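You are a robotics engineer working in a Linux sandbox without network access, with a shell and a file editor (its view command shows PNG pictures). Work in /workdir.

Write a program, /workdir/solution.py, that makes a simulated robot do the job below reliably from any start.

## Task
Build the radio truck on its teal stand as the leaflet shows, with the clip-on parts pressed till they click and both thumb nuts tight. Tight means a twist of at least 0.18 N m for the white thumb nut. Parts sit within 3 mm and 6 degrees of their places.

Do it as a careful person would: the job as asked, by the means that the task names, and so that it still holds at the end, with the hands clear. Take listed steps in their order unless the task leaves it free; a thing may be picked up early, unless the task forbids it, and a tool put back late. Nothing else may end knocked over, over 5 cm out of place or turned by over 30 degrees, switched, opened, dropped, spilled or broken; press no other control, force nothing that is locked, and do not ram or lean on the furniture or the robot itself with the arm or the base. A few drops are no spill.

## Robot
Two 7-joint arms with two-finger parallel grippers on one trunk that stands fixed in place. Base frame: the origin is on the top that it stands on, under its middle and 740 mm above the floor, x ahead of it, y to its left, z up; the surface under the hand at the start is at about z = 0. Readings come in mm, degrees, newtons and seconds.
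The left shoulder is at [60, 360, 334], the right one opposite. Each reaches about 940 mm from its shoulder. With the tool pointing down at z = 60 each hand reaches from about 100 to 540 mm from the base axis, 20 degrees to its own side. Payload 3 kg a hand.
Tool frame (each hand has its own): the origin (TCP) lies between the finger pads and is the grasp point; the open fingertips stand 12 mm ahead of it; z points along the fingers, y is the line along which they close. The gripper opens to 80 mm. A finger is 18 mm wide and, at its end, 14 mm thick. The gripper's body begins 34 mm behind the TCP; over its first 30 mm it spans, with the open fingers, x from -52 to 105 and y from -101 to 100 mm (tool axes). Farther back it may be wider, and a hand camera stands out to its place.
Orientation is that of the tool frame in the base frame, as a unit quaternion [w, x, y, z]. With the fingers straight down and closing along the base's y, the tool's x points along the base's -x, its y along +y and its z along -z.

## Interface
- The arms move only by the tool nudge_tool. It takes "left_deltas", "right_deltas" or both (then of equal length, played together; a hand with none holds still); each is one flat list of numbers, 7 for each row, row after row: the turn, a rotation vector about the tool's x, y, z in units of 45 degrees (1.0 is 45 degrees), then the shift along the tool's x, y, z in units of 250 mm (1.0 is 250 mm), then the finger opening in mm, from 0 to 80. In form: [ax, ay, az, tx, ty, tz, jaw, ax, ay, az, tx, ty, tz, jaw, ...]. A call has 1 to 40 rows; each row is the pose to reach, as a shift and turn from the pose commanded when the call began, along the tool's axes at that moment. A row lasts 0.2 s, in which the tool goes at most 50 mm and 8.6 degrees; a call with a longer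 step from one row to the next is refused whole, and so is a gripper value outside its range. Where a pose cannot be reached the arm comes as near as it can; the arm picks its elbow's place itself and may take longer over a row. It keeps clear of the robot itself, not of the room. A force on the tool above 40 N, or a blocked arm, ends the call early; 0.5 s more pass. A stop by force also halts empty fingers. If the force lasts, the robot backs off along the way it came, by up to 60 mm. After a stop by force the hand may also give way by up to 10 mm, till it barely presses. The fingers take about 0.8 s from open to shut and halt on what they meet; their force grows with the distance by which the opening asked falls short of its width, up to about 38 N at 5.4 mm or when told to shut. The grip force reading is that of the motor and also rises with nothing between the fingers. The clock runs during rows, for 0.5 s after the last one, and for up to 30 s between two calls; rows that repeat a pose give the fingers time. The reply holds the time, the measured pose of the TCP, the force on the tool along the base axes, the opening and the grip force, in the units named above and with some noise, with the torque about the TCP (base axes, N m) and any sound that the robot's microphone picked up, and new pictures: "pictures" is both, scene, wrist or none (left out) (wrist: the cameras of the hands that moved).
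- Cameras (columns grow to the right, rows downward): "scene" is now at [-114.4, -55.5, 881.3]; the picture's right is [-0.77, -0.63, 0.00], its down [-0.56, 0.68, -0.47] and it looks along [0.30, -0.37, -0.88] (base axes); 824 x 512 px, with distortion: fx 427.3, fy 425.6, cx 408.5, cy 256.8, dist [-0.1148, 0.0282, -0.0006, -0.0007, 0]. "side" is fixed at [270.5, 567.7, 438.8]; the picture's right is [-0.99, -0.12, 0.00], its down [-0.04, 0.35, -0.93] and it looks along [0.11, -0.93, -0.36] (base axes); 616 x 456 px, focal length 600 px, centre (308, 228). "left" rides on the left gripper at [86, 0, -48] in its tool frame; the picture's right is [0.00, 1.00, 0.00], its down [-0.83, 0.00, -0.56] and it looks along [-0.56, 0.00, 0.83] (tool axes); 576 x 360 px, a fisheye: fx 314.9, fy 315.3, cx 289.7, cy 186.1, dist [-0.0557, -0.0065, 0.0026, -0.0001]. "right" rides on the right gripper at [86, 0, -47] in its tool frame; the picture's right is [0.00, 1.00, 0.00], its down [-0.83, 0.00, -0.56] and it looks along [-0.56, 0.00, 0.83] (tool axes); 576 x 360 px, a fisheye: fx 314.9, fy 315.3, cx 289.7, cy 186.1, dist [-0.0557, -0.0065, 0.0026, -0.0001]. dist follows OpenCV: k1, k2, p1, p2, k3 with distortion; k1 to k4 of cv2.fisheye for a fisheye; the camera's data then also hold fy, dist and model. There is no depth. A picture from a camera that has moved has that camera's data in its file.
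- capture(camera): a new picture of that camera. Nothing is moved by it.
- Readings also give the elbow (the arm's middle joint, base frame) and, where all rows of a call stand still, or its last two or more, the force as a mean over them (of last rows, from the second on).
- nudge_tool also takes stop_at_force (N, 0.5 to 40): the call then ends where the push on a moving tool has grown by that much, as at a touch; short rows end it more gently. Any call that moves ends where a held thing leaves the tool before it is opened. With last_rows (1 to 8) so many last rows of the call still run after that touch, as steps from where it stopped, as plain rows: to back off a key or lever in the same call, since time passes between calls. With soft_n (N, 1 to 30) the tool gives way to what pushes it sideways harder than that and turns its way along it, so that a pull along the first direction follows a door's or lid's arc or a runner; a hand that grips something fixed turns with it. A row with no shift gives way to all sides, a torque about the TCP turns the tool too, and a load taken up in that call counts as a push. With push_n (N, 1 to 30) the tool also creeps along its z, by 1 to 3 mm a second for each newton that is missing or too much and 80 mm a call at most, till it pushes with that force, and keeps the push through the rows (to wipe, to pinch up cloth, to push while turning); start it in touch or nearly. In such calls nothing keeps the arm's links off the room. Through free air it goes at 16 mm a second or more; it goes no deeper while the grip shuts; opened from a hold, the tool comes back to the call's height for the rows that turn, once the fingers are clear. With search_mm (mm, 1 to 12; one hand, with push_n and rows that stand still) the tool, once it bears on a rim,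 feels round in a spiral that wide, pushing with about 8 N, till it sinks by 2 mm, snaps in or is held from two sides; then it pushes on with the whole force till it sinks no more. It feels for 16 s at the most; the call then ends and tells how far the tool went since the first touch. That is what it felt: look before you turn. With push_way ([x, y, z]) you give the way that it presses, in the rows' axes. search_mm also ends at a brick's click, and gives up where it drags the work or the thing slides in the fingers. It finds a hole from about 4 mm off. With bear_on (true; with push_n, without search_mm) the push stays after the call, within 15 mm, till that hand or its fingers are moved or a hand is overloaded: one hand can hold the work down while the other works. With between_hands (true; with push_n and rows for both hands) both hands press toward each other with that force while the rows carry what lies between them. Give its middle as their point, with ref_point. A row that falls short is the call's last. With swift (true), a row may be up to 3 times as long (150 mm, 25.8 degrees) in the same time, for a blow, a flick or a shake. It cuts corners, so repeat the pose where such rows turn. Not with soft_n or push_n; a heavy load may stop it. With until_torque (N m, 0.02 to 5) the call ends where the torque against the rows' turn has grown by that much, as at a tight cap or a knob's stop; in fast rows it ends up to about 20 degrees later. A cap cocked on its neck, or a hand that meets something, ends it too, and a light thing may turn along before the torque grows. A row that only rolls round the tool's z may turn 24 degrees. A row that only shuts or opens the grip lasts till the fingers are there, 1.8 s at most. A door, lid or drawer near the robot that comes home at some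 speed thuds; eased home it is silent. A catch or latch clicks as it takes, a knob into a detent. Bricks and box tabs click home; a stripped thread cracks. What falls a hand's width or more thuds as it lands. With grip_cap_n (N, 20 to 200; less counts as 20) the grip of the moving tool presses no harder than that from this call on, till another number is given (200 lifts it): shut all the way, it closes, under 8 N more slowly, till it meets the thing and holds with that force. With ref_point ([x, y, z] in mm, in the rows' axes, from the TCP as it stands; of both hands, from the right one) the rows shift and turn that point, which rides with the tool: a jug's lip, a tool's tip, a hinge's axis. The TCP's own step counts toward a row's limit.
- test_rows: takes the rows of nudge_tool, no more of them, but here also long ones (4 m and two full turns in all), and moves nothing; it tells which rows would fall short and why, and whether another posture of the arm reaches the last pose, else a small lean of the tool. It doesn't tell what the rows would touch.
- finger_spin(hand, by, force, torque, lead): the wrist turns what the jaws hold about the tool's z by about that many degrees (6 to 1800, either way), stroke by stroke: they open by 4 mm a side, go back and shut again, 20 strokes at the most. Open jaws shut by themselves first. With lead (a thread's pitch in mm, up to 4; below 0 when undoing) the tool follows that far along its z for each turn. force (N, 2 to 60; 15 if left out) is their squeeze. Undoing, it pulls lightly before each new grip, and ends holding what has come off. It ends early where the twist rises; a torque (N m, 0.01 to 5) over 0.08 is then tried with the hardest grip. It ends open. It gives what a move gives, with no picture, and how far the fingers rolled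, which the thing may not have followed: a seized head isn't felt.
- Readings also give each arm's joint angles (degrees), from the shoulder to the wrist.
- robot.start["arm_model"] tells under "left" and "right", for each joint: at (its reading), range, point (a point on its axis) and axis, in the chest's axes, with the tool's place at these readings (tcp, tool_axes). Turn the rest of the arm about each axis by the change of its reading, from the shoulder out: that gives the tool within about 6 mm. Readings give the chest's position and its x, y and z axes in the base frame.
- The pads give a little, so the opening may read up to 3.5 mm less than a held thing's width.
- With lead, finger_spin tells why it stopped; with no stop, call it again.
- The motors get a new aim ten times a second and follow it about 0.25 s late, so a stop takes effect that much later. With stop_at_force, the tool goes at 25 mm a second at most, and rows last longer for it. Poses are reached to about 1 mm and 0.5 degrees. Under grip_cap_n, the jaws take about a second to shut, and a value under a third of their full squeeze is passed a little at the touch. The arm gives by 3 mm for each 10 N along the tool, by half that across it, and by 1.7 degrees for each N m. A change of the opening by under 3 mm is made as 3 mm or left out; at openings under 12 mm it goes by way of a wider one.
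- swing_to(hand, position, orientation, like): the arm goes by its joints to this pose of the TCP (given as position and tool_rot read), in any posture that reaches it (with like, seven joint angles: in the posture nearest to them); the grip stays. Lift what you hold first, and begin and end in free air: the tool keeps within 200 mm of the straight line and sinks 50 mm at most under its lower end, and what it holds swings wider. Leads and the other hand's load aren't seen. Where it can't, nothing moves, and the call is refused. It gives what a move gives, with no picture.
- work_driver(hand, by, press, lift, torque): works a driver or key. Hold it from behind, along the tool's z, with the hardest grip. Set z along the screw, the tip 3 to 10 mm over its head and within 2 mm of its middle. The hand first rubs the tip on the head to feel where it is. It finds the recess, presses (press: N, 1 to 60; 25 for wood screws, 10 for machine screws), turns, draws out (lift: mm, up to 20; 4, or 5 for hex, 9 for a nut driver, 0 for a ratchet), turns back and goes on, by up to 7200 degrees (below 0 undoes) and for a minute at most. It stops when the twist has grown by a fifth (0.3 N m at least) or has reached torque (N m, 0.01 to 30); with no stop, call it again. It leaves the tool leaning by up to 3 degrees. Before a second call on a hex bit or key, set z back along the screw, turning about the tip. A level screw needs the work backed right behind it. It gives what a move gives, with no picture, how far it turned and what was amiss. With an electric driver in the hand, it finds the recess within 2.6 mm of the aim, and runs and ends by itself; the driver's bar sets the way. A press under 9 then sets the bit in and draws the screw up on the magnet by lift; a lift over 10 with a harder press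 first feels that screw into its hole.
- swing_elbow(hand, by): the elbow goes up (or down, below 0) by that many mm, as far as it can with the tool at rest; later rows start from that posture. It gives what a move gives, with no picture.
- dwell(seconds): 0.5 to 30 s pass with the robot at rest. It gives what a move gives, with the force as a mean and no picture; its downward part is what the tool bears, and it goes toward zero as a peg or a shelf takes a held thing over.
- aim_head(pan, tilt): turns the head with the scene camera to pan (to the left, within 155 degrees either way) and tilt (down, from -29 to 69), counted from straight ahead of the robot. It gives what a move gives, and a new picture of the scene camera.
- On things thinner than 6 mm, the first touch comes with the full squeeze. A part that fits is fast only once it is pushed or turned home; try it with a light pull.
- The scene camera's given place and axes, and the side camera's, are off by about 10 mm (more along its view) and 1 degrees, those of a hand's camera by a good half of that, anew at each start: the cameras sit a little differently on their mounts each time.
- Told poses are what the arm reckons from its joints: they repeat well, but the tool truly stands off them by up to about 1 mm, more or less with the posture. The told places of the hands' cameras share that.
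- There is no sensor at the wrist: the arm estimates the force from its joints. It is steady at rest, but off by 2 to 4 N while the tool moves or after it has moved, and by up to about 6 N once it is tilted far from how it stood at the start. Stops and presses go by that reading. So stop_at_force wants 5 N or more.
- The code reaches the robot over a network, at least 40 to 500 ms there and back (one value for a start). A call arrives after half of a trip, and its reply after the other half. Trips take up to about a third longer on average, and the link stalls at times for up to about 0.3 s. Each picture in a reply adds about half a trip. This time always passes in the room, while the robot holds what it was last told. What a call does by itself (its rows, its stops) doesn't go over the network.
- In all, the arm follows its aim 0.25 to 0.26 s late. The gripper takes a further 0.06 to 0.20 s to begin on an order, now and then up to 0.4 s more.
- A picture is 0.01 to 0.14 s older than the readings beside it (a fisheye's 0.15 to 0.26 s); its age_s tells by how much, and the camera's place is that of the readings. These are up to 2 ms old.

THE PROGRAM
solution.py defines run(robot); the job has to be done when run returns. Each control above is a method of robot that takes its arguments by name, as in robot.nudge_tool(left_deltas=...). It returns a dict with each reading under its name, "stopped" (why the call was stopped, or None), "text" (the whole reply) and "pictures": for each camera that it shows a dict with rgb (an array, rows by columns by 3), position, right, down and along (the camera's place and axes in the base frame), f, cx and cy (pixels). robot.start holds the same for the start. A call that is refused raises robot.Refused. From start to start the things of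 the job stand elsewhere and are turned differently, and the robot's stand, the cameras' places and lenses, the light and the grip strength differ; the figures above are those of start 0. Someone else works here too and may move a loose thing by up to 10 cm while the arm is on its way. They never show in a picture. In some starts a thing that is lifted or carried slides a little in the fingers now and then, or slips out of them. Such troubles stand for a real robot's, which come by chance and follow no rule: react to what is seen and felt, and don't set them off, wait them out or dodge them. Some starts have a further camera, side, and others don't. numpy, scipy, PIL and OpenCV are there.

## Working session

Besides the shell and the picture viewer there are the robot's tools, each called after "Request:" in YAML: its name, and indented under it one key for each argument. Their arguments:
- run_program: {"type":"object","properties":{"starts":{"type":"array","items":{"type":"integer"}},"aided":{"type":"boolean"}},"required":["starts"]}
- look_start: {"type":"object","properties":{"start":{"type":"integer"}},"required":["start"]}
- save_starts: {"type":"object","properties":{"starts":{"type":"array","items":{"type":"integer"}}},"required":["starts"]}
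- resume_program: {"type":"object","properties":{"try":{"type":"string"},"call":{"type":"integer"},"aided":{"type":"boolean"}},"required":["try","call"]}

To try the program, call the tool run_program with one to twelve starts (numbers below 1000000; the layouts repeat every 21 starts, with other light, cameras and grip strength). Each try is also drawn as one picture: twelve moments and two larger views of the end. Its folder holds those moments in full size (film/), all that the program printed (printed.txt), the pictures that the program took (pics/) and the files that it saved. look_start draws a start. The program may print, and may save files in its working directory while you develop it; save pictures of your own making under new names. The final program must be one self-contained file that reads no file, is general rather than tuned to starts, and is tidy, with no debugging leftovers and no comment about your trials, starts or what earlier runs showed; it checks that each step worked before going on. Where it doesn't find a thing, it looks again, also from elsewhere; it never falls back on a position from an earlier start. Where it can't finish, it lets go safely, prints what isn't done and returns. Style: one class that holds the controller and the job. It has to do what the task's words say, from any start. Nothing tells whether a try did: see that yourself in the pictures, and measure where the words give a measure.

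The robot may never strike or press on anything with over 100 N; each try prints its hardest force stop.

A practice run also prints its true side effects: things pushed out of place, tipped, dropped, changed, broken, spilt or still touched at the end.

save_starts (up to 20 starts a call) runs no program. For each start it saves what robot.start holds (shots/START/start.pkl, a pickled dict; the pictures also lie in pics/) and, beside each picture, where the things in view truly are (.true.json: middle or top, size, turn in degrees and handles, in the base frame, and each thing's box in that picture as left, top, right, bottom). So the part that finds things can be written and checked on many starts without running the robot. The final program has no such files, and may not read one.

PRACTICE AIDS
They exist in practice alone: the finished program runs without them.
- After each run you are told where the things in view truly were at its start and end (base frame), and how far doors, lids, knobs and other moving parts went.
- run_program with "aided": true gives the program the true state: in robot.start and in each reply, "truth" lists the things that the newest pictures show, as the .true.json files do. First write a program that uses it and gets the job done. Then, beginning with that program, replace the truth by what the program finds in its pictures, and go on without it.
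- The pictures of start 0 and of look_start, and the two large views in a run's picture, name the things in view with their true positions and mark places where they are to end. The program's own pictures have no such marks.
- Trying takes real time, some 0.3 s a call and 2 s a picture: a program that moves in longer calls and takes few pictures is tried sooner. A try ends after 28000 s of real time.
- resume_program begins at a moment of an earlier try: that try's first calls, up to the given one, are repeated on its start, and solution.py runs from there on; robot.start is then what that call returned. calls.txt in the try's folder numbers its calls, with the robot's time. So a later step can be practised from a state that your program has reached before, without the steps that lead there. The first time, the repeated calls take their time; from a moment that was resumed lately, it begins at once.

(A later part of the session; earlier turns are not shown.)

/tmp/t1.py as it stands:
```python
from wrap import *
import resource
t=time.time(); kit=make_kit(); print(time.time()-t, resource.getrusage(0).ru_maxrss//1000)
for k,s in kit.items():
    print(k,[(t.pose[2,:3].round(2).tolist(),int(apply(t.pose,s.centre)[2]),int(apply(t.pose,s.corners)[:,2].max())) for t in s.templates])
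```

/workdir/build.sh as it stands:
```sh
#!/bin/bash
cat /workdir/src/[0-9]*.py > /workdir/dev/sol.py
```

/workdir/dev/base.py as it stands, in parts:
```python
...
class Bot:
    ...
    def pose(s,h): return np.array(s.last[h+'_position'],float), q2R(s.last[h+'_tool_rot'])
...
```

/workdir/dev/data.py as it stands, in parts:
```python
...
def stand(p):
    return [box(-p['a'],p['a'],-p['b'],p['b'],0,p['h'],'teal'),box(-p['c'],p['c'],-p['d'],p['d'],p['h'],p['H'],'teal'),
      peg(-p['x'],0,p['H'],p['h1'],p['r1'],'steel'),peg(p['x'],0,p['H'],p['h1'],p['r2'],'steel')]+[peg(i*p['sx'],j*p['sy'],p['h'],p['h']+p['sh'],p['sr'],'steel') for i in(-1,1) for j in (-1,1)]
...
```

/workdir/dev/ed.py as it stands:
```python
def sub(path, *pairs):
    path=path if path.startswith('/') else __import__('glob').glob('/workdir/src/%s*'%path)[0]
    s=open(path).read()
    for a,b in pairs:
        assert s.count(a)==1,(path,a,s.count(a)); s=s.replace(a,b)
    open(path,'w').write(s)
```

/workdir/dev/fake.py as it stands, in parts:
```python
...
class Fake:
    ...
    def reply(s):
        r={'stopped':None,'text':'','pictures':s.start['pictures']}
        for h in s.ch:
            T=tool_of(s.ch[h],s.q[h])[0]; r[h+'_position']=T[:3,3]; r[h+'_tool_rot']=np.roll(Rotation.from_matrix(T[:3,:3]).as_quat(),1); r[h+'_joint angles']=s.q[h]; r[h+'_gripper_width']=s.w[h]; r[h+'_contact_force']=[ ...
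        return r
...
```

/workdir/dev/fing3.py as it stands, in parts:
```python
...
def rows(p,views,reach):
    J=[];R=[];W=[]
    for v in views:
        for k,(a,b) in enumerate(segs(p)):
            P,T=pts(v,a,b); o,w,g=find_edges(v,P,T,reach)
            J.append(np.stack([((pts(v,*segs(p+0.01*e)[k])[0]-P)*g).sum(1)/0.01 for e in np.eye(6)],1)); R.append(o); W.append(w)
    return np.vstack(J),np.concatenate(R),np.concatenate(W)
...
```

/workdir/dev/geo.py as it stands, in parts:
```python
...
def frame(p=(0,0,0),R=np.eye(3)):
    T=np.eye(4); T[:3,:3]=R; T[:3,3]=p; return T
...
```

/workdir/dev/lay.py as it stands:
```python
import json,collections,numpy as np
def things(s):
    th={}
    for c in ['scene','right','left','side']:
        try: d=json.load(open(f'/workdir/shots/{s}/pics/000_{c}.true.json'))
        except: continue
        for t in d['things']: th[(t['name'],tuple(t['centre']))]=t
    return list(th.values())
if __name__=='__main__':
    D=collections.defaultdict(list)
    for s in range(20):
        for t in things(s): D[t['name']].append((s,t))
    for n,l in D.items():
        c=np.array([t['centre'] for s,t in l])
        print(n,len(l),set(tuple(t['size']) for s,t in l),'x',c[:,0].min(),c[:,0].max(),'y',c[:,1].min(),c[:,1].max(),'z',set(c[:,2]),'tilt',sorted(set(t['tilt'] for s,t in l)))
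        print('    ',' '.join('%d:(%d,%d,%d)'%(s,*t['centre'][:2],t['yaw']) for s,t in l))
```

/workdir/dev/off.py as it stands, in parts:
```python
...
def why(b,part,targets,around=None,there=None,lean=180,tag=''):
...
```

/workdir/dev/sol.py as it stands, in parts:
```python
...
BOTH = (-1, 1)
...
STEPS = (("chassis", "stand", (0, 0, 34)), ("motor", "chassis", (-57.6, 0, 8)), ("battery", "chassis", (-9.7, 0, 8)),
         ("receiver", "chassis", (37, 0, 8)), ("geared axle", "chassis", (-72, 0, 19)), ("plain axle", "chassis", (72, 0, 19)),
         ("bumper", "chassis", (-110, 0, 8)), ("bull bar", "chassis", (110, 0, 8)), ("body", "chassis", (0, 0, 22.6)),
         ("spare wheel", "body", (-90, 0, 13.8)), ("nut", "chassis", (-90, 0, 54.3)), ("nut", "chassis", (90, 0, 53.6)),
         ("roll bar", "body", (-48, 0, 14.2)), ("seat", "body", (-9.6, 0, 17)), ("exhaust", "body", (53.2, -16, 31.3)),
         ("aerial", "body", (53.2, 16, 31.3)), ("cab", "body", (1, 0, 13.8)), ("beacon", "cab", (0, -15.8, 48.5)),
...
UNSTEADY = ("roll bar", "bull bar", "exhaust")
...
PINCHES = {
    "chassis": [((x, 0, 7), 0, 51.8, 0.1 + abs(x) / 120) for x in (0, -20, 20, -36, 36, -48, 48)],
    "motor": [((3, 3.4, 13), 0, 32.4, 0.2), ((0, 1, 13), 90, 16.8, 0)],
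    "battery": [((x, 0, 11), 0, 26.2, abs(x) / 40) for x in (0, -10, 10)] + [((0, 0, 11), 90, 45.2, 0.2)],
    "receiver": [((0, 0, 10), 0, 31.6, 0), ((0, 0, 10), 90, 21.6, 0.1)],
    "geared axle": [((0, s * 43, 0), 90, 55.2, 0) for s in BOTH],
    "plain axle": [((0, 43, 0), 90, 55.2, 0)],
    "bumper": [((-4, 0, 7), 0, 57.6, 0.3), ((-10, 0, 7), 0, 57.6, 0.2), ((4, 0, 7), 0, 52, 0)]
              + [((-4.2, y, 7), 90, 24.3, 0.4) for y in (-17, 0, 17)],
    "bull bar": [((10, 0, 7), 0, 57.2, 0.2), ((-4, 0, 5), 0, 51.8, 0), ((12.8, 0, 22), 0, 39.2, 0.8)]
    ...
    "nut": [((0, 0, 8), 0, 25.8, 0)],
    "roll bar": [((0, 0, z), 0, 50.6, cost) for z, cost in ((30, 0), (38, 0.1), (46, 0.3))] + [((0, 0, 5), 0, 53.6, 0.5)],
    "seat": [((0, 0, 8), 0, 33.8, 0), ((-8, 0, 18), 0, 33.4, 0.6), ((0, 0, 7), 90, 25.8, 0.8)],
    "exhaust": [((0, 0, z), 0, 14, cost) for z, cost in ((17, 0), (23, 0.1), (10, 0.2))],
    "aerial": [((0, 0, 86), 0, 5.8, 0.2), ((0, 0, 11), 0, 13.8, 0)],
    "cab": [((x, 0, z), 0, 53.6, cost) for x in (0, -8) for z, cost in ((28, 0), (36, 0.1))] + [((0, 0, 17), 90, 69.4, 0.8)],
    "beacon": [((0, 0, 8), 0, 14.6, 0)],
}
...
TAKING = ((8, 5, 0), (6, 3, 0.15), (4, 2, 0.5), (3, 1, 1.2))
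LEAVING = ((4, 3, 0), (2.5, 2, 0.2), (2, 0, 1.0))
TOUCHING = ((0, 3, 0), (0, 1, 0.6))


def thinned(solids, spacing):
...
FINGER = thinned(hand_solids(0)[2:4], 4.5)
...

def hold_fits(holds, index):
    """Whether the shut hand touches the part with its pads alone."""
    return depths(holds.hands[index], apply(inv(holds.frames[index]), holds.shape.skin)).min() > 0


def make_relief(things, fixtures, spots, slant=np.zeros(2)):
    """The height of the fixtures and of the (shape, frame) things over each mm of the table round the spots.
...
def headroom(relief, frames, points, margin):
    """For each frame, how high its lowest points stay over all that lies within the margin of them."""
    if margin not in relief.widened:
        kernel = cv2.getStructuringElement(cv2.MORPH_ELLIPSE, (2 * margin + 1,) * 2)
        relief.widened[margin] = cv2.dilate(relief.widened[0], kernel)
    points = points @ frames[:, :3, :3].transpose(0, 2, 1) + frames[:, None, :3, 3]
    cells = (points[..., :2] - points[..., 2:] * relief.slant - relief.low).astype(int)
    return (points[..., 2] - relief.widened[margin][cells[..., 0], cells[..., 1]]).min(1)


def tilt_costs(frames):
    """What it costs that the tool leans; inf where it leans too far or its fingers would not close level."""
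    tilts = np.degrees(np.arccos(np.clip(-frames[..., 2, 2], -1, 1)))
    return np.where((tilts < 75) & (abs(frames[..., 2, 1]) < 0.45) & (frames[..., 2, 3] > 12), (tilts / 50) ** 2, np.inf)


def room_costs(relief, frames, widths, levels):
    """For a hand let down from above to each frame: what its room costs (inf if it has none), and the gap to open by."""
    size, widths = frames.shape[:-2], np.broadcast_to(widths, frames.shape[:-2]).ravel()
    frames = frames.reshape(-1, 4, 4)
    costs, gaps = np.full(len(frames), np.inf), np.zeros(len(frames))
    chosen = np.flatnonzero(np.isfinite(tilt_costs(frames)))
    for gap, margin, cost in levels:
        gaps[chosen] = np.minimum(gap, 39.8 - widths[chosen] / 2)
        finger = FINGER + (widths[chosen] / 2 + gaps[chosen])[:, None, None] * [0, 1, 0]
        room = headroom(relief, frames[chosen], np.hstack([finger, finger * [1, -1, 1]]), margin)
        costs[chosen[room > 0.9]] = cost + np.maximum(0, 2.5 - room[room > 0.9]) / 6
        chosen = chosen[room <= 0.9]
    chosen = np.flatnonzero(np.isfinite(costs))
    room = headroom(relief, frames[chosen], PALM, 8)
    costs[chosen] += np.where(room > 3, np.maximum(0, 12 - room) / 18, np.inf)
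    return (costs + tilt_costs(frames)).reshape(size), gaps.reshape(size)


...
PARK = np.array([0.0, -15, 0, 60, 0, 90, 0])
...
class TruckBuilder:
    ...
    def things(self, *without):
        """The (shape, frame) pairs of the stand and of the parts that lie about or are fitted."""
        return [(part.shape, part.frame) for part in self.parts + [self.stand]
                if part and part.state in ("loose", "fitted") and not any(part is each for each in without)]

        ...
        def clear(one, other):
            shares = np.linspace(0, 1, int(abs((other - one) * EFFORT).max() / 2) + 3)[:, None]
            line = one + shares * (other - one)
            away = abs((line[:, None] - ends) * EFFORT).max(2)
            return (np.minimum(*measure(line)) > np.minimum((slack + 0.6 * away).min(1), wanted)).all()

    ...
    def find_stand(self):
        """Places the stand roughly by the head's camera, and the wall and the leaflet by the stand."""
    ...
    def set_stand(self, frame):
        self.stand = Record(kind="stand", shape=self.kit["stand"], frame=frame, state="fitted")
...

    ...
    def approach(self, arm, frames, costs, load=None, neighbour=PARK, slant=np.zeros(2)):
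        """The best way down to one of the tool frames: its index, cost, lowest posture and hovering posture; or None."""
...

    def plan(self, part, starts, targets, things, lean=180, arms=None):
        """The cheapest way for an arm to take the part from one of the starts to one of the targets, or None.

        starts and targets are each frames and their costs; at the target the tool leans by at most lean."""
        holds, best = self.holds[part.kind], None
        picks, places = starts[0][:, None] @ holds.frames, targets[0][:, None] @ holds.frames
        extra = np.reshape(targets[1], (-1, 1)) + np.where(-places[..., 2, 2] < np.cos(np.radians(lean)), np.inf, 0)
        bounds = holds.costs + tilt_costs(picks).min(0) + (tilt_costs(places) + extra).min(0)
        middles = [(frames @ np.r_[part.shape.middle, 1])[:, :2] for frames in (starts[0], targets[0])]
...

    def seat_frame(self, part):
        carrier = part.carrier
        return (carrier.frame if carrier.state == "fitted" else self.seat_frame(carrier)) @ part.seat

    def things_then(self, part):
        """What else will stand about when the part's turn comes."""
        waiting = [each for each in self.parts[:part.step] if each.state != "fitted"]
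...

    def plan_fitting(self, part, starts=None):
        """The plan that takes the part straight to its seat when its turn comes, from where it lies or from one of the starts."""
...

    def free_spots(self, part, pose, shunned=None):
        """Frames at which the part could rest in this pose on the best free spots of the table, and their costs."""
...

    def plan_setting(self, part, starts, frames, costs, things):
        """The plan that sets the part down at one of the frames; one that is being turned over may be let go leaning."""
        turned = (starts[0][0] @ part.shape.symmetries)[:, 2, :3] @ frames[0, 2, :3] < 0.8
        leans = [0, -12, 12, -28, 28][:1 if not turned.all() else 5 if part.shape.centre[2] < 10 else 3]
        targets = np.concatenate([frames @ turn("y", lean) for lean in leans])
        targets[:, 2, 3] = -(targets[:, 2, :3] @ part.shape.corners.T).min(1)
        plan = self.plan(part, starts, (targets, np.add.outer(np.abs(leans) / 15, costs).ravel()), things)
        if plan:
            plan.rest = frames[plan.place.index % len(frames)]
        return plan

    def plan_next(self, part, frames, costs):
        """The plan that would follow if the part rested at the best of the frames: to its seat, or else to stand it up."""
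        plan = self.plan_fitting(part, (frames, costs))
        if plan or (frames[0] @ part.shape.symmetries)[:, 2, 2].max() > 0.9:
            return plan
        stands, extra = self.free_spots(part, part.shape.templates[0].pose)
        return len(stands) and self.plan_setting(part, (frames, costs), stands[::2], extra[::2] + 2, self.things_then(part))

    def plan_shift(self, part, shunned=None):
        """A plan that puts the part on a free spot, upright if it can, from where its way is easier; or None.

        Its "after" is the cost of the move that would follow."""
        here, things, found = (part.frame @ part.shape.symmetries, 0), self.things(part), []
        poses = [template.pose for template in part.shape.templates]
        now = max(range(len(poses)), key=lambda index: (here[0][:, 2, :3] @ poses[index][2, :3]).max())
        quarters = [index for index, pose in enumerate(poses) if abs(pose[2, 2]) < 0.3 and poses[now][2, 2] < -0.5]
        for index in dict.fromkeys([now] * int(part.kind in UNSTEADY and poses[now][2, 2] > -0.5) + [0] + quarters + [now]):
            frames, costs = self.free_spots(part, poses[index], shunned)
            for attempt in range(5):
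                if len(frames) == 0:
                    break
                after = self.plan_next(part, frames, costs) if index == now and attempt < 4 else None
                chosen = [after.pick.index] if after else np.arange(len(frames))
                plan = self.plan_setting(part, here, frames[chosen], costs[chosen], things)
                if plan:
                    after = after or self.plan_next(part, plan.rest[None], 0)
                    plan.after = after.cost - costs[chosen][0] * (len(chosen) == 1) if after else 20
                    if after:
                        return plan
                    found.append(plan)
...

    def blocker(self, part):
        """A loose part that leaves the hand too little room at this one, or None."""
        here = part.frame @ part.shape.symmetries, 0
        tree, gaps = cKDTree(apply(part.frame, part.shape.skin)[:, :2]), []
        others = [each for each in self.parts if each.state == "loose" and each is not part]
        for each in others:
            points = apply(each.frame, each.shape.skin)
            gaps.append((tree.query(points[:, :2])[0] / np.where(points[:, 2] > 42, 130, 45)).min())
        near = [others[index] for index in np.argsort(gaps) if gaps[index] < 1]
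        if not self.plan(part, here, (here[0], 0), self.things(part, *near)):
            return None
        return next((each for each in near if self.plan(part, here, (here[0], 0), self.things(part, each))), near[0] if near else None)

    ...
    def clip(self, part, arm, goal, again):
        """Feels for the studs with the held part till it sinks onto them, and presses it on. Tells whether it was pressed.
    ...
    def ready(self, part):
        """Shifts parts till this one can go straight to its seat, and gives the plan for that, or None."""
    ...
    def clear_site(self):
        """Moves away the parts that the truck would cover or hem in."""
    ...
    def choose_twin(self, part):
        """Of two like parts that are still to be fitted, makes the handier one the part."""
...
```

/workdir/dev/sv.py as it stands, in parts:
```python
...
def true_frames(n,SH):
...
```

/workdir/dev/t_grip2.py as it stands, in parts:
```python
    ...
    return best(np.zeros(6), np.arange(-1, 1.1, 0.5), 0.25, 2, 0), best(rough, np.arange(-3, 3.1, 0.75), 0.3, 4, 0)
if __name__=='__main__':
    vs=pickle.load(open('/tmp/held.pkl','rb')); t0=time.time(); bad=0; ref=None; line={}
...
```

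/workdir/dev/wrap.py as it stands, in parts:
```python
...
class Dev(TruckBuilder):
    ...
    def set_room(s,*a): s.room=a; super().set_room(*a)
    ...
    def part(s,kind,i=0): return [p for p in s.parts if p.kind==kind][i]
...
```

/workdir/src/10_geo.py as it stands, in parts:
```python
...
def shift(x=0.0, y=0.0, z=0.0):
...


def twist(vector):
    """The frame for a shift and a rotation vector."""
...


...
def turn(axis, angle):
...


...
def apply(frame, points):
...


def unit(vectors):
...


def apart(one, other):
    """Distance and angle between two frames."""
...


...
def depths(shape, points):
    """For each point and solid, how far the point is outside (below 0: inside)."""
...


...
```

```bash
cd /workdir/dev; export OMP_NUM_THREADS=1 OPENBLAS_NUM_THREADS=1; echo $PYTHONPATH; cat > /workdir/py <<'EOF'
#!/bin/bash
export OMP_NUM_THREADS=1 OPENBLAS_NUM_THREADS=1 PYTHONPATH=$PYTHONPATH:/workdir/dev
exec python3 "$@"
EOF
chmod +x /workdir/py; /workdir/py /tmp/t1.py | cut -c1-330
```

```text
1.2449734210968018 195
stand []
chassis [([-0.0, 0.0, 1.0], 5, 64), ([0.0, 1.0, 0.0], 25, 51), ([0.0, -1.0, 0.0], 25, 51)]
motor [([-0.0, 0.0, 1.0], 9, 19), ([0.42, -0.8, 0.42], 17, 34), ([-0.42, -0.8, 0.42], 17, 34), ([1.0, 0.0, -0.06], 8, 17), ([-1.0, 0.0, -0.06], 8, 17), ([0.0, -1.0, 0.0], 18, 32), ([0.0, 1.0, 0.0], 13, 32), ([0.43, 0.0, -0.9], 10, 22), ([-0.43, 0.0, -0.9], 10, 22), ([-0.0, 0.0, -1.0], 10, 19)]
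battery [([-0.0, 0.0, 1.0], 7, 15), ([1.0, 0.0, 0.0], 22, 45), ([0.0, 1.0, 0.0], 13, 26), ([-0.0, 0.0, -1.0], 7, 15)]
receiver [([-0.0, 0.0, 1.0], 8, 16), ([1.0, 0.0, 0.0], 10, 21), ([0.0, 1.0, 0.0], 15, 31), ([-0.0, 0.0, -1.0], 8, 16)]
geared axle [([-0.0, 0.0, 1.0], 27, 55)]
plain axle [([-0.0, 0.0, 1.0], 27, 55)]
bumper [([-0.0, 0.0, 1.0], 6, 12), ([1.0, 0.0, 0.0], 11, 24), ([-1.0, 0.0, 0.0], 12, 24), ([-0.17, 0.99, 0.0], 27, 58), ([-0.17, -0.99, 0.0], 27, 58), ([-0.04, 0.0, -1.0], 6, 12)]
bull bar [([-0.0, 0.0, 1.0], 7, 37), ([1.0, 0.0, 0.0], 14, 24), ([-1.0, 0.0, 0.0], 10, 24), ([0.17, 0.99, 0.0], 27, 57), ([0.17, -0.99, 0.0], 27, 57), ([0.84, 0.0, -0.55], 12, 25)]
body [([-0.0, 0.0, 1.0], 14, 34), ([0.0, 1.0, 0.0], 27, 55), ([0.0, -1.0, 0.0], 27, 55), ([0.12, 0.0, -0.99], 17, 39)]
spare wheel [([-0.0, 0.0, 1.0], 9, 18), ([1.0, 0.0, 0.0], 26, 53)]
nut [([-0.0, 0.0, 1.0], 7, 14), ([1.0, 0.0, 0.0], 12, 25)]
roll bar [([-0.0, 0.0, 1.0], 16, 58), ([0.99, 0.0, -0.11], 7, 18), ([0.0, 1.0, -0.04], 26, 53), ([-0.0, 0.0, -1.0], 41, 58)]
seat [([-0.0, 0.0, 1.0], 10, 32), ([1.0, 0.0, 0.06], 10, 26), ([-1.0, 0.0, 0.0], 16, 27), ([0.0, 1.0, 0.0], 16, 33), ([0.0, -1.0, 0.0], 16, 33), ([-0.68, 0.0, -0.73], 11, 26)]
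exhaust [([-0.0, 0.0, 1.0], 17, 42), ([1.0, 0.0, 0.0], 6, 13), ([-0.0, 0.0, -1.0], 24, 42)]
aerial [([-0.0, 0.0, 1.0], 17, 91), ([1.0, 0.0, -0.05], 6, 14)]
cab [([-0.0, 0.0, 1.0], 22, 51), ([1.0, 0.0, 0.0], 33, 69), ([0.0, 1.0, 0.0], 26, 53), ([0.0, -1.0, 0.0], 26, 53), ([-0.91, 0.0, -0.41], 32, 72), ([-0.17, 0.0, -0.98], 29, 57), ([0.11, 0.0, -0.99], 28, 55)]
beacon [([-0.0, 0.0, 1.0], 7, 15), ([1.0, 0.0, 0.0], 7, 14), ([-0.0, 0.0, -1.0], 7, 15)]
```

```bash
cd /workdir/runs; for f in 052_*/log.txt 056_*/log.txt; do echo $f; grep -h "SLIP\| found \|heard: thud" $f | cut -c1-110 | head -14; done
```

```text
052_start0/log.txt
193   refused swing_to right it found no way there; nothing moved
200   refused swing_to right it found no way there; nothing moved
222   refused swing_to right it found no way there; nothing moved
223   refused swing_to right it found no way there; nothing moved
239   refused swing_to right it found no way there; nothing moved
442   refused swing_to right it found no way there; nothing moved
444   refused swing_to right it found no way there; nothing moved
446   refused swing_to right it found no way there; nothing moved
486   refused swing_to right it found no way there; nothing moved
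742   SLIP stopped in row 3 (right hand): the held thing left the tool; the commanded pose is now the measured
1542   SLIP stopped (right hand): the held thing left the tool; the commanded pose is now the measured one ['h
052_start1/log.txt
690   refused swing_to left it found no way there; nothing moved
052_start2/log.txt
564   SLIP stopped (right hand): the held thing left the tool; the commanded pose is now the measured one []
052_start8/log.txt
141   SLIP stopped in row 3 (right hand): the held thing left the tool; the commanded pose is now the measured
056_start0/log.txt
896   SLIP stopped (left hand): the held thing left the tool; the commanded pose is now the measured one ['hea
921 found spare wheel 1.51 [484.1 -10.1 9.4] [-0.0 0.0 1.0]
1050   SLIP stopped (right hand): the held thing left the tool; the commanded pose is now the measured one ['h
1076 found roll bar 1.39 [388.6 -143.9 6.9] [1.0 0.0 -0.1]
1529   SLIP None []
1640    heard: thud
1687 found beacon 0.72 [477.2 85.3 7.5] [0.0 0.0 1.0]
1791 found beacon 1.13 [94.4 -271.4 7.8] [-0.0 0.0 -1.0]
056_start1/log.txt
470   SLIP None []
492 found bumper 0.67 [388.2 -67.3 12.4] [1.0 -0.0 0.0]
494    heard: thud
518 found bumper 1.22 [452.9 -49.5 6.8] [-0.0 0.0 1.0]
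056_start2/log.txt
139 found cab 1.18 [263.2 -109.9 25.5] [-0.0 0.0 1.0]
171   SLIP stopped (right hand): the held thing left the tool; the commanded pose is now the measured one ['he
193 found bumper 0.91 [400.0 -458.0 5.9] [-0.0 0.0 -1.0]
604 found bumper 0.85 [457.1 -413.6 6.2] [-0.0 0.0 1.0]
683 found bumper 1.04 [401.2 -415.3 6.2] [-0.0 -0.0 -1.0]
1252   SLIP stopped in row 1 (right hand): the held thing left the tool; the commanded pose is now the measure
1280 found bumper 0.67 [477.3 -382.4 12.4] [1.0 0.0 0.0]
1310 found bumper 0.80 [460.3 -380.1 12.3] [-1.0 0.0 -0.0]
056_start8/log.txt
222   SLIP stopped in row 1 (left hand): the held thing left the tool; the commanded pose is now the measured 
245 found motor 1.06 [202.5 -185.7 9.3] [-0.0 0.0 1.0]
```

```bash
cd /workdir/dev; cat > t_all.py <<'EOF'
from wrap import *
from sv import true_frames
from fake import Fake
import sys
def setup(n):
    b=Dev(Fake(n)); b.loud=True; b.quiet=('shift',); b.save=lambda:0; b.find_stand(); x,y=b.stand.frame[:2,3]
    x=275 if x<312 else 325; y=round(y/50)*50; b.set_stand(shift(x,y)@turn('z',-90))
    TF=true_frames(n,b.kit); P=np.array([T[:2,3] for k,T in TF]); far=P[P[:,0]>x+185,1]-y
    lo=max([-215]+[v+35 for v in far if v<0]); hi=min([215]+[v-35 for v in far if v>0])
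    b.set_room(y-547,[(x+190,y+lo,y+hi),(x+190,y+385,y+900)],y+365)
    for a in b.arms: b.robot.q[a.name]=PARK.copy()
    b.state.update(b.robot.reply()); rng=np.random.default_rng(n)
    for kind,carrier,place in STEPS:
        c=next(p for p in b.parts+[b.stand] if p.kind==carrier); i=next((i for i,q in enumerate(TF) if q[0]==kind),None)
        p=Record(kind=kind,shape=b.kit[kind],carrier=c,seat=shift(*place),state='lost',step=len(b.parts),home=False,frame=None,tries=0,views=[])
        if i is not None: p.frame,p.state=TF.pop(i)[1],'loose'
        b.parts.append(p)
    for p in b.parts:
        if p.state=='lost': drop(b,p,rng,0,(100,-380),(x+150,300),25)
    b.out=[]
    def move(p,pl): b.out.append('>%s:%s%.1f/%.1f'%(p.kind[:4],pl.arm.name[0],pl.cost,pl.after)+('' if abs(pl.rest[2,:3]@p.frame[2,:3])>0.95 and pl.rest[2,2]*p.frame[2,2]>-0.5 else str(pl.rest[2,:3].round().astype(int)).replace(' ',''))); p.frame=pl.rest
    b.move=move
    return b
def drop(b,p,rng,pose,lo,hi,gap):
    p.state='lost'
    while p.state=='lost':
        T=shift(rng.uniform(lo[0],hi[0]),b.stand.frame[1,3]+rng.uniform(lo[1],hi[1]))@turn('z',rng.uniform(0,360))@p.shape.templates[pose].pose; P=apply(T,p.shape.skin[::3])
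        if min(cdist(P,apply(f,s.skin[::5])).min() for s,f in b.things())>gap and depths(b.mounts,P).min()>gap and depths(b.easel,P).min()>0 and P[:,1].min()>b.wall: p.frame,p.state=T,'loose'
def fit_all(b,parts):
    for p in parts: p.frame,p.state,p.home=b.seat_frame(p),'fitted',True
def sim(n):
    b=setup(n); out=b.out; t0=time.time()
    b.clear_site(); out.append('(%.0fs)'%(time.time()-t0))
    for p in b.parts:
        t=time.time(); b.choose_twin(p); pl=b.ready(p)
        if not pl or pl.cost>2.6 or time.time()-t>25: out.append('%s=%s'%(p.kind[:5].upper(),'%s%.1f'%(pl.arm.name[0],pl.cost) if pl else 'XX')+('(%.0fs)'%(time.time()-t) if time.time()-t>25 else ''))
        if not pl: pickle.dump([(q.frame,q.state) for q in b.parts],open(f'/tmp/fail{n}_{p.step}.pkl','wb'))
        fit_all(b,[p])
    import resource
    print(n,b.stand.frame[:2,3],'%.0fs'%(time.time()-t0),'%dMB'%(resource.getrusage(0).ru_maxrss//1000),' '.join(out),flush=True)
if __name__=='__main__':
  for n in map(int,sys.argv[1:]): sim(n)
EOF
cat > t_pose.py <<'EOF'
"every resting pose of every kind on an otherwise bare table"
from t_all import *
kinds=[k.replace('_',' ') for k in sys.argv[1:]] or list(PINCHES)
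b=setup(3); rng=np.random.default_rng(1)
for kind in kinds:
    p=b.part(kind)
    for q in b.parts: q.state='lost'
    fit_all(b,b.parts[:p.step])
    for i,t in enumerate(p.shape.templates):
        if i==0: continue
        p.frame,p.state=shift(400,b.stand.frame[1,3]+230)@turn('z',rng.uniform(0,360))@t.pose,'loose'; b.out.clear(); t0=time.time()
        pl=b.ready(p); print(kind,i,t.pose[2,:3].round(1)+0,' '.join(b.out),'%.1f'%pl.cost if pl else 'XX','%.0fs'%(time.time()-t0),flush=True)
EOF
(timeout 550 ../py t_pose.py chassis motor battery receiver bumper bull_bar > /tmp/o1 2>&1 & timeout 550 ../py t_pose.py body spare_wheel nut roll_bar seat exhaust aerial cab beacon > /tmp/o2 2>&1; wait); cat /tmp/o1 /tmp/o2 | cut -c1-170 | head -70
```

```text
chassis 1 [0. 1. 0.]  XX 2s
chassis 2 [ 0. -1.  0.]  XX 2s
motor 1 [ 0.4 -0.8  0.4] >moto:l2.4/1.5[001] 1.5 3s
motor 2 [-0.4 -0.8  0.4] >moto:l2.0/1.7[001] 1.7 2s
motor 3 [ 1.   0.  -0.1] >moto:l3.2/1.5[001] 1.5 2s
motor 4 [-1.   0.  -0.1] >moto:r4.7/1.5[001] 1.5 1s
motor 5 [ 0. -1.  0.] >moto:r0.0/5.4 >moto:l3.4/1.7[001] 1.7 10s
motor 6 [0. 1. 0.]  2.9 4s
motor 7 [ 0.4  0.  -0.9] >moto:l1.6/5.7[100] >moto:r3.7/1.9[001] 1.9 5s
motor 8 [-0.4  0.  -0.9] >moto:r0.7/20.0 >moto:r0.6/20.0 >moto:r0.6/20.0 >moto:r0.6/20.0 >moto:r0.6/20.0 >moto:r0.6/20.0 XX 46s
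motor 9 [ 0.  0. -1.] >moto:l3.7/5.7[100] >moto:r3.7/1.9[001] 1.9 5s
battery 1 [1. 0. 0.] >batt:l2.2/0.6[001] 0.6 11s
battery 2 [0. 1. 0.] >batt:r0.2/20.0 >batt:r0.2/20.0 >batt:r0.2/20.0 >batt:r0.2/20.0 >batt:r0.2/20.0 >batt:r0.2/20.0 XX 131s
battery 3 [ 0.  0. -1.] >batt:r4.0/4.9[100] >batt:r2.9/0.6[001] 0.6 20s
receiver 1 [1. 0. 0.] >rece:l3.1/0.4[001] 0.4 4s
receiver 2 [0. 1. 0.] >rece:r0.1/20.0 >rece:r0.1/20.0 >rece:r0.1/20.0 >rece:r0.1/20.0 >rece:r0.1/20.0 >rece:r0.1/20.0 XX 151s
receiver 3 [ 0.  0. -1.] >rece:l3.5/5.3[100] >rece:r3.3/0.4[001] 0.4 7s
bumper 1 [1. 0. 0.] >bump:l2.7/1.6[001] 1.6 5s
bumper 2 [-1.  0.  0.] >bump:l3.0/1.2[001] 1.2 4s
bumper 3 [-0.2  1.   0. ] >bump:l3.4/1.4[001] 1.3 6s
bumper 4 [-0.2 -1.   0. ] >bump:l3.3/1.8[001] 1.4 6s
bumper 5 [ 0.  0. -1.] >bump:r4.1/4.7[100] >bump:l2.7/1.3[001] 1.3 8s
bull bar 1 [1. 0. 0.] >bull:r0.2/4.8 >bull:r0.2/4.9 >bull:r0.3/4.9 >bull:r0.2/4.8 >bull:r0.2/4.8 >bull:r0.2/4.8 XX 58s
bull bar 2 [-1.  0.  0.] >bull:r0.0/4.6 >bull:r0.0/4.6 >bull:r0.0/4.6 >bull:r0.0/4.6 >bull:r0.0/4.6 >bull:r0.0/4.6 XX 36s
body 1 [0. 1. 0.]  XX 2s
body 2 [ 0. -1.  0.]  XX 2s
body 3 [ 0.1  0.  -1. ] >body:r0.0/20.0 >body:r0.0/20.0 >body:r0.0/20.0 >body:r0.0/20.0 >body:r0.0/20.0 >body:r0.0/20.0 XX 53s
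spare wheel 1 [1. 0. 0.] >spar:l2.1/0.3[001] 0.3 5s
nut 1 [1. 0. 0.] >nut:l2.9/0.1[001] 0.1 4s
roll bar 1 [ 1.   0.  -0.1]  3.8 3s
roll bar 2 [0. 1. 0.]  XX 1s
roll bar 3 [ 0.  0. -1.] >roll:l2.1/6.5[100] >roll:r0.7/3.7 3.7 11s
seat 1 [1.  0.  0.1] >seat:l2.5/0.3[001] 0.3 2s
seat 2 [-1.  0.  0.] >seat:l3.0/0.5[001] 0.5 4s
seat 3 [0. 1. 0.] >seat:r0.8/20.0 >seat:r0.8/20.0 >seat:r0.8/20.0 >seat:r0.8/20.0 >seat:r0.8/20.0 >seat:r0.8/20.0 XX 117s
seat 4 [ 0. -1.  0.] >seat:r0.8/20.0 >seat:r0.8/20.0 >seat:r0.8/20.0 >seat:r0.8/20.0 >seat:r0.8/20.0 >seat:r0.8/20.0 XX 113s
seat 5 [-0.7  0.  -0.7] >seat:r0.7/5.2[-100] >seat:r3.2/0.4[001] 0.4 8s
exhaust 1 [1. 0. 0.]  2.6 1s
exhaust 2 [ 0.  0. -1.] >exha:l2.6/3.1[100] >exha:r0.4/2.3 2.3 8s
aerial 1 [ 1.   0.  -0.1] >aeri:r0.4/20.0 >aeri:r0.4/20.0 >aeri:r0.4/20.0 >aeri:r0.4/20.0 >aeri:r0.4/20.0 >aeri:r0.4/20.0 XX 87s
cab 1 [1. 0. 0.] >cab:l2.4/0.6[001] 0.3 7s
cab 2 [0. 1. 0.] >cab:l3.9/0.2[001] 0.2 4s
cab 3 [ 0. -1.  0.] >cab:r5.5/0.1[001] 0.1 4s
cab 4 [-0.9  0.  -0.4] >cab:l3.3/0.3[001] 0.2 5s
cab 5 [-0.2  0.  -1. ] >cab:l3.0/4.4[100] >cab:r2.4/0.6[001] 0.3 22s
cab 6 [ 0.1  0.  -1. ] >cab:r2.7/6.6[100] >cab:r4.3/0.2[001] 0.2 20s
beacon 1 [1. 0. 0.] >beac:l3.4/0.1[001] 0.1 2s
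beacon 2 [ 0.  0. -1.] >beac:l3.6/5.8[100] >beac:r3.8/0.1[001] 0.1 5s
```

```bash
cd /workdir/dev; cat > /tmp/t2.py <<'EOF'
from t_all import *
from off import why
b=setup(3); rng=np.random.default_rng(1); print(b.stand.frame[:3,3])
for kind,i in (('battery',2),('receiver',2),('seat',3),('aerial',1),('motor',8)):
    p=b.part(kind)
    for q in b.parts: q.state='lost'
    p.frame,p.state=shift(400,b.stand.frame[1,3]+230)@turn('z',40)@p.shape.templates[i].pose,'loose'
    fr,c=b.free_spots(p,p.shape.templates[0].pose); why(b,p,fr)
    h=b.holds[kind]; picks=(p.frame@p.shape.symmetries)[:,None]@h.frames; pl=fr[:,None]@h.frames
    print(np.isfinite(tilt_costs(picks).min(0)).sum(),np.isfinite(tilt_costs(pl).min(0)).sum(),np.isfinite(tilt_costs(picks).min(0)+tilt_costs(pl).min(0)).sum())
EOF
../py /tmp/t2.py 2>&1 | cut -c1-200 | head -20
```

```text
[275.   0.   0.]
 battery [395. 236.  13.] n 212 take 78 leave 70 all 0  left pick 17 place 20 right pick 17 place 20
644 1160 212
 receiver [395. 236.  16.] n 224 take 86 leave 88 all 0  left pick 17 place 20 right pick 17 place 20
684 556 224
 seat [391. 243.  17.] n 76 take 10 leave 0 all 0  left pick 10 place 0 right pick 10 place 0
342 752 76
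 aerial [435. 259.   8.] n 100 take 7 leave 24 all 0  left pick 7 place 20 right pick 7 place 20
476 644 120
Traceback (most recent call last):
  File "/tmp/t2.py", line 8, in <module>
    fr,c=b.free_spots(p,p.shape.templates[0].pose); why(b,p,fr)
                                                    ~~~^^^^^^^^
  File "/workdir/dev/off.py", line 15, in why
    ft,fl=np.isfinite(t).any(0)&f,np.isfinite(l).any(0)&f; s=''
          ~~~~~~~~~~~~~~~~~~~~~^~
TypeError: ufunc 'bitwise_and' not supported for the input types, and the inputs could not be safely coerced to any supported types according to the casting rule ''safe''
```

```bash
cd /workdir/dev; cat > /tmp/e3.py <<'EOF'
from ed import sub
import re,glob
sub('45_',
('''    "motor": [((3, 3.4, 13), 0, 32.4, 0.2), ((0, 1, 13), 90, 16.8, 0)],
    "battery": [((x, 0, 11), 0, 26.2, abs(x) / 40) for x in (0, -10, 10)] + [((0, 0, 11), 90, 45.2, 0.2)],
    "receiver": [((0, 0, 10), 0, 31.6, 0), ((0, 0, 10), 90, 21.6, 0.1)],
''','''    "motor": [((3, 3.4, 13), 0, 32.4, 0.2), ((-3, 3.4, 13), 0, 32.4, 0.2), ((0, 3.4, 8), 0, 32.4, 0.6)]
             + [((0, y, 13), 90, 16.8, abs(y - 1) / 15) for y in (1, -7, 8)],
    "battery": [((x, 0, 11), 0, 26.2, abs(x) / 40) for x in (0, -10, 10)] + [((10, 0, 5), 0, 26.2, 0.6)]
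               + [((0, y, 11), 90, 45.2, 0.2 + y / 20) for y in (0, 7)],
    "receiver": [((0, 0, 10), 0, 31.6, 0), ((0, 0, 10), 90, 21.6, 0.1), ((0, 8, 11), 90, 21.6, 0.5)]
                + [((5, 0, z), 0, 31.6, 0.5) for z in (5, 11)],
'''),
('''((4, 0, 7), 0, 52, 0)]
''','''((4, 0, 7), 0, 52, 0), ((-11, 0, 3), 0, 57.6, 0.6)]
'''),
('''+ [((0, 0, 5), 0, 53.6, 0.5)],
''','''+ [((0, 0, 5), 0, 53.6, 0.5)]
                + [((0, 18, 5), 90, 17.6, 1)],
'''),
('''((0, 0, 7), 90, 25.8, 0.8)],''','''((0, 0, 7), 90, 25.8, 0.8)]
            + [((0, y, 7), 90, 25.8, 1) for y in (-11, 11)],'''),
('''((0, 0, 11), 0, 13.8, 0)],''','''((0, 0, 11), 0, 13.8, 0), ((0, 0, 15), 0, 13.8, 0.3)],'''),
('''    "beacon": [((0, 0, 8), 0, 14.6, 0)],''','''    "beacon": [((0, 0, 8), 0, 14.6, 0), ((0, 0, 4), 0, 14.6, 0.6)],'''),
('''    points = points @ frames[:, :3, :3].transpose(0, 2, 1) + frames[:, None, :3, 3]
    cells = (points[..., :2] - points[..., 2:] * relief.slant - relief.low).astype(int)
    return (points[..., 2] - relief.widened[margin][cells[..., 0], cells[..., 1]]).min(1)


def tilt_costs(frames):
    """What it costs that the tool leans; inf where it leans too far or its fingers would not close level."""
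    tilts = np.degrees(np.arccos(np.clip(-frames[..., 2, 2], -1, 1)))
    return np.where((tilts < 75) & (abs(frames[..., 2, 1]) < 0.45) & (frames[..., 2, 3] > 12), (tilts / 50) ** 2, np.inf)


def room_costs(relief, frames, widths, levels):
''','''    shear = shift(*-relief.low)[:3]
    shear[:2, 2] = -relief.slant
    points, rooms = np.c_[points, np.ones(len(points))].T.astype(np.float32), []
    for batch in np.array_split((shear @ frames).astype(np.float32), len(frames) // 200 + 1):
        x, y, z = batch.transpose(1, 0, 2) @ points
        rooms.append((z - relief.widened[margin][x.astype(np.int32), y.astype(np.int32)]).min(1))
    return np.concatenate(rooms)


def tilt_costs(rows, lean):
    """From the z rows of tool frames, what it costs that the tool leans; inf where that is by more than lean,
    where its fingers would not close level, or where it would touch the table."""
    tilts = np.degrees(np.arccos(np.clip(-rows[..., 2], -1, 1)))
    lowest = (rows @ np.array([(-9, 0, 12, 1), (9, 0, 12, 1), (92, 0, -43, 1), (-53, 0, -40, 1)]).T).min(-1)
    return np.where((tilts < lean) & (abs(rows[..., 1]) < 0.45) & (lowest > 0.9), (tilts / 50) ** 2, np.inf)


def least_costs(holds, frames, costs, lean):
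    """For each hold, the least that it can cost at one of the part's frames."""
    order = np.argsort(np.broadcast_to(costs, len(frames)))
    chosen = order[np.unique(frames[order, 2].round(3) + 0.0, axis=0, return_index=True)[1]]
    return (tilt_costs(frames[chosen, 2] @ holds.frames, lean) + np.broadcast_to(costs, len(frames))[chosen]).min(1)


def room_costs(relief, frames, widths, levels, lean=STEEPEST):
'''),
('''    chosen = np.flatnonzero(np.isfinite(tilt_costs(frames)))
''','''    tilts = tilt_costs(frames[:, 2], lean)
    chosen = np.flatnonzero(np.isfinite(tilts))
'''),
('''        finger = FINGER + (widths[chosen] / 2 + gaps[chosen])[:, None, None] * [0, 1, 0]
        room = headroom(relief, frames[chosen], np.hstack([finger, finger * [1, -1, 1]]), margin)
''','''        aside = (widths[chosen] / 2 + gaps[chosen])[:, None, None] * (shift(y=1) - np.eye(4))
        room = np.minimum(*(headroom(relief, frames[chosen] @ (np.eye(4) + s * aside), FINGER * [1, s, 1], margin) for s in BOTH))
'''),
("(costs + tilt_costs(frames)).reshape","(costs + tilts).reshape"),
('''TOUCHING = ((0, 3, 0), (0, 1, 0.6))
''','''TOUCHING = ((0, 3, 0), (0, 1, 0.6))
STEEPEST = 75
'''),
('''def hold_fits(''','''def leans(shape, starts, pose):
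    """Turns that leave a part, brought from one of the starts, short of the resting pose, into which it will then drop back."""
    found = {0: np.eye(4)}
    for axis in np.cross(starts[:, 2, :3], pose[2, :3]) if (starts[:, 2, :3] @ pose[2, :3]).max() < 0.8 else ():
        for angle in (12, 24, 36) if abs(unit(axis)[:2]).max() > 0.995 else ():
            ups = [pose[2, :3] @ twist(np.r_[0, 0, 0, unit(axis) * (angle + more)])[:3, :3] for more in (0, 10, 12)]
            if (np.diff(((shape.centre - shape.corners) @ np.transpose(ups)).max(0)) > 0).all():
                found[(*unit(axis).round(), angle)] = twist(np.r_[0, 0, 0, unit(axis) * angle])
    return list(found.values())


def hold_fits('''))
f=glob.glob('/workdir/src/60_*')[0]; s=open(f).read()
a=s.index('    def plan(self, part, starts'); b=s.index('    def seat_frame')
s=s[:a]+'''    def plan(self, part, starts, targets, things, lean=STEEPEST, arms=None):
        """The cheapest way for an arm to take the part from one of the starts to one of the targets, or None.

        starts and targets are each frames and their costs; at the target the tool leans by at most lean."""
        holds, best = self.holds[part.kind], None
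        bounds = holds.costs + least_costs(holds, *starts, STEEPEST) + least_costs(holds, *targets, lean)
        if np.isinf(bounds.min()):
            return None
        middles = [(frames @ np.r_[part.shape.middle, 1])[:, :2] for frames in (starts[0], targets[0])]
        spans = [np.vstack([each - part.shape.radius, each + part.shape.radius]) for each in middles]
        there = make_relief(things, self.fixtures, spans[1])
        cornered = depths(self.mounts, np.c_[middles[0], np.full(len(starts[0]), 90)]).min(1).max() < 70
        for slant in np.array([(0, 0), (0, 0.8), (0, -0.8), (0.8, 0)])[:4 if cornered else 1]:
            around = make_relief(things, self.fixtures, spans[0], slant)
            for bearing in dict.fromkeys(holds.bearings[np.argsort(bounds)[:np.isfinite(bounds).sum()]]):
                group = np.flatnonzero((holds.bearings == bearing) & np.isfinite(bounds))
                if best and bounds[group].min() > best.cost - 0.4:
                    break
                taking, gaps = room_costs(around, starts[0][:, None] @ holds.frames[group], holds.widths[group], TAKING)
                taking += np.reshape(starts[1], (-1, 1))
                possible = np.isfinite(taking.min(0))
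                group, taking, gaps = group[possible], taking[:, possible], gaps[:, possible]
                leaving, slacks = room_costs(there, targets[0][:, None] @ holds.frames[group], holds.widths[group], LEAVING, lean)
                leaving += np.reshape(targets[1], (-1, 1))
                costs = holds.costs[group] + taking.min(0) + leaving.min(0)
                chosen = next((i for i in np.argsort(costs) if np.isfinite(costs[i]) and hold_fits(holds, group[i])), None)
                for arm in arms or self.arms if chosen is not None and not (best and costs[chosen] > best.cost - 0.2) else ():
                    index, hold = group[chosen], holds.frames[group[chosen]]
                    pick = self.approach(arm, starts[0] @ hold, taking[:, chosen], (part.shape, inv(hold)), slant=slant)
                    place = pick and self.approach(arm, targets[0] @ hold, leaving[:, chosen], (part.shape, inv(hold)))
                    if place and not (best and holds.costs[index] + pick.cost + place.cost > best.cost):
                        best = Record(arm=arm, cost=holds.costs[index] + pick.cost + place.cost, pick=pick, place=place,
                                      start=starts[0][pick.index], target=targets[0][place.index], hold=hold,
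                                      width=holds.widths[index], gap=gaps[pick.index, chosen], slack=slacks[place.index, chosen])
            if best:
                break
        return best

'''+s[b:]
a=s.index('    def plan_setting('); b=s.index('    def blocker')
s=s[:a]+'''    def plan_setting(self, part, starts, frames, costs, things):
        """The plan that sets the part down at one of the frames; one that is being turned over may be let go leaning."""
        turns = leans(part.shape, starts[0], frames[0])
        targets = np.concatenate([frames @ each for each in turns])
        targets[:, 2, 3] = -(targets[:, 2, :3] @ part.shape.corners.T).min(1)
        extra = [apart(each, np.eye(4))[1] / 15 for each in turns]
        plan = self.plan(part, starts, (targets, np.add.outer(extra, costs).ravel()), things)
        if plan:
            plan.rest = frames[plan.place.index % len(frames)]
        return plan

    def plan_shift(self, part, shunned=None):
        """A plan that puts the part on a free spot, turned if need be, from where its way is easier; or None.

        Its "after" is the cost of the move that would follow: to its seat, or else to a handier pose."""
        here, things = (part.frame @ part.shape.symmetries, 0), self.things(part)
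        poses = [template.pose for template in part.shape.templates]
        now = max(range(len(poses)), key=lambda index: (here[0][:, 2, :3] @ poses[index][2, :3]).max())
        quarters = [index for index, pose in enumerate(poses) if abs(pose[2, 0]) > 0.95 and poses[now][2, 2] < -0.3]
        spots = {index: self.free_spots(part, poses[index], shunned) for index in {now, 0, *quarters}}

        def onward(starts, goal):
            if goal is None:
                return self.plan_fitting(part, starts)
            return self.plan_setting(part, starts, spots[goal][0][::2], spots[goal][1][::2] + 2, self.things_then(part))

        routes = [(now, None)] * (part.kind in UNSTEADY) + [(0, None), (now, None)]
        routes += [(index, goal) for index in [now] * (now != 0) + quarters for goal in (None, 0)] + [(now, index) for index in quarters]
        for index, goal in dict.fromkeys(routes):
            frames, costs = spots[index]
            for _ in range(4 if len(spots[goal or 0][0]) else 0):
                after = len(frames) and index == now and onward((frames, costs), goal)
                chosen = [after.pick.index] if after else np.arange(len(frames) * (index != now))
                plan = len(chosen) and self.plan_setting(part, here, frames[chosen], costs[chosen], things)
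                if not (plan or after):
                    break
                after = after or onward((plan.rest[None], 0), goal)
                if plan and after:
                    plan.after = after.cost - costs[chosen[0]] * (index == now)
                    return plan
                rest = norm(frames[:, :2, 3] - (plan.rest if plan else frames[chosen[0]])[:2, 3], axis=1) > 40
                frames, costs = frames[rest], costs[rest]
        plan = shunned and len(spots[now][0]) and self.plan_setting(part, here, *spots[now], things)
        if plan:
            plan.after = 20
        return plan or None

'''+s[b:]
open(f,'w').write(s)
EOF
../py /tmp/e3.py; ../build.sh; grep -n "tilt_costs" ../src/*.py off.py | cut -c1-140
(timeout 550 ../py t_pose.py motor battery receiver bumper bull_bar > /tmp/o1 2>&1 & timeout 550 ../py t_pose.py spare_wheel nut roll_bar seat exhaust aerial cab beacon > /tmp/o2 2>&1; wait); cat /tmp/o1 /tmp/o2 | cut -c1-170 | head -70
```

```text
../src/45_grip.py:151:def tilt_costs(rows, lean):
../src/45_grip.py:163:    return (tilt_costs(frames[chosen, 2] @ holds.frames, lean) + np.broadcast_to(costs, len(frames))[chosen]).min(1)
../src/45_grip.py:171:    tilts = tilt_costs(frames[:, 2], lean)
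off.py:10:    bd=h.costs+tilt_costs(picks).min(0)+(tilt_costs(places)+ex).min(0); g=np.flatnonzero(np.isfinite(bd))
motor 1 [ 0.4 -0.8  0.4] >moto:r2.0/1.5[001] 1.5 2s
motor 2 [-0.4 -0.8  0.4] >moto:l1.9/1.7[001] 1.7 1s
motor 3 [ 1.   0.  -0.1] >moto:l3.2/1.5[001] 1.5 1s
motor 4 [-1.   0.  -0.1] >moto:l3.0/1.9[001] 1.9 1s
motor 5 [ 0. -1.  0.] >moto:l2.8/1.5[001] 1.5 2s
motor 6 [0. 1. 0.] >moto:l2.8/1.5[001] 1.5 1s
motor 7 [ 0.4  0.  -0.9] >moto:r1.7/6.6[100] >moto:l4.6/1.5[001] 1.5 4s
motor 8 [-0.4  0.  -0.9] >moto:l5.1/5.7[100] >moto:r3.7/1.9[001] 1.9 5s
motor 9 [ 0.  0. -1.] >moto:l3.3/5.7[100] >moto:r3.7/1.9[001] 1.9 4s
battery 1 [1. 0. 0.] >batt:l2.6/0.6[001] 0.6 3s
battery 2 [0. 1. 0.] >batt:r3.1/0.6[001] 0.6 2s
battery 3 [ 0.  0. -1.] >batt:l3.1/4.8[100] >batt:r2.8/0.7[001] 0.7 8s
receiver 1 [1. 0. 0.] >rece:l3.0/0.4[001] 0.4 1s
receiver 2 [0. 1. 0.] >rece:l3.0/0.4[001] 0.4 2s
receiver 3 [ 0.  0. -1.] >rece:l3.2/5.4[100] >rece:r3.4/0.4[001] 0.4 7s
bumper 1 [1. 0. 0.] >bump:l2.5/1.6[001] 1.6 2s
bumper 2 [-1.  0.  0.] >bump:l2.9/1.2[001] 1.2 2s
bumper 3 [-0.2  1.   0. ] >bump:l3.4/1.3[001] 1.3 1s
bumper 4 [-0.2 -1.   0. ] >bump:l4.5/1.8[001] 1.4 2s
bumper 5 [ 0.  0. -1.] >bump:l3.3/4.0[-100] >bump:r3.3/1.3[001] 1.3 4s
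bull bar 1 [1. 0. 0.] >bull:l3.0/1.2[001] 1.2 3s
bull bar 2 [-1.  0.  0.] >bull:l2.8/1.2[001] 1.2 2s
bull bar 3 [0.2 1.  0. ] >bull:l4.1/1.6[001] 1.6 2s
bull bar 4 [ 0.2 -1.   0. ] >bull:l3.9/1.6[001] 1.2 2s
bull bar 5 [ 0.8  0.  -0.5] >bull:r6.2/1.5[001] 1.5 2s
spare wheel 1 [1. 0. 0.] >spar:l2.2/0.3[001] 0.3 2s
nut 1 [1. 0. 0.] >nut:l2.7/0.1[001] 0.1 2s
roll bar 1 [ 1.   0.  -0.1] >roll:r0.5/3.9 3.9 2s
roll bar 2 [0. 1. 0.] >roll:l3.5/0.0[001] 0.0 2s
roll bar 3 [ 0.  0. -1.] >roll:l2.2/6.5[100] >roll:r0.7/3.7 3.7 6s
seat 1 [1.  0.  0.1] >seat:l2.5/0.3[001] 0.3 1s
seat 2 [-1.  0.  0.] >seat:l2.7/0.3[001] 0.3 1s
seat 3 [0. 1. 0.] >seat:l3.4/0.5[001] 0.5 1s
seat 4 [ 0. -1.  0.] >seat:l3.5/0.3[001] 0.3 1s
seat 5 [-0.7  0.  -0.7] >seat:l0.7/5.1[-100] >seat:r3.1/0.5[001] 0.5 5s
exhaust 1 [1. 0. 0.]  2.5 0s
exhaust 2 [ 0.  0. -1.] >exha:l2.5/3.1[100] >exha:r0.4/2.3 2.3 3s
aerial 1 [ 1.   0.  -0.1]  2.9 1s
cab 1 [1. 0. 0.] >cab:l2.0/0.6[001] 0.3 2s
cab 2 [0. 1. 0.] >cab:l3.4/0.3[001] 0.3 2s
cab 3 [ 0. -1.  0.] >cab:r3.8/0.1[001] 0.1 2s
cab 4 [-0.9  0.  -0.4] >cab:l3.6/0.5[001] 0.2 3s
cab 5 [-0.2  0.  -1. ] >cab:l2.7/4.4[100] >cab:r2.4/0.6[001] 0.3 10s
cab 6 [ 0.1  0.  -1. ] >cab:r2.7/4.9[100] >cab:r2.8/0.2[001] 0.2 12s
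beacon 1 [1. 0. 0.] >beac:r3.5/0.1[001] 0.1 1s
beacon 2 [ 0.  0. -1.] >beac:l3.5/6.3[100] >beac:r4.3/0.2[001] 0.1 5s
```

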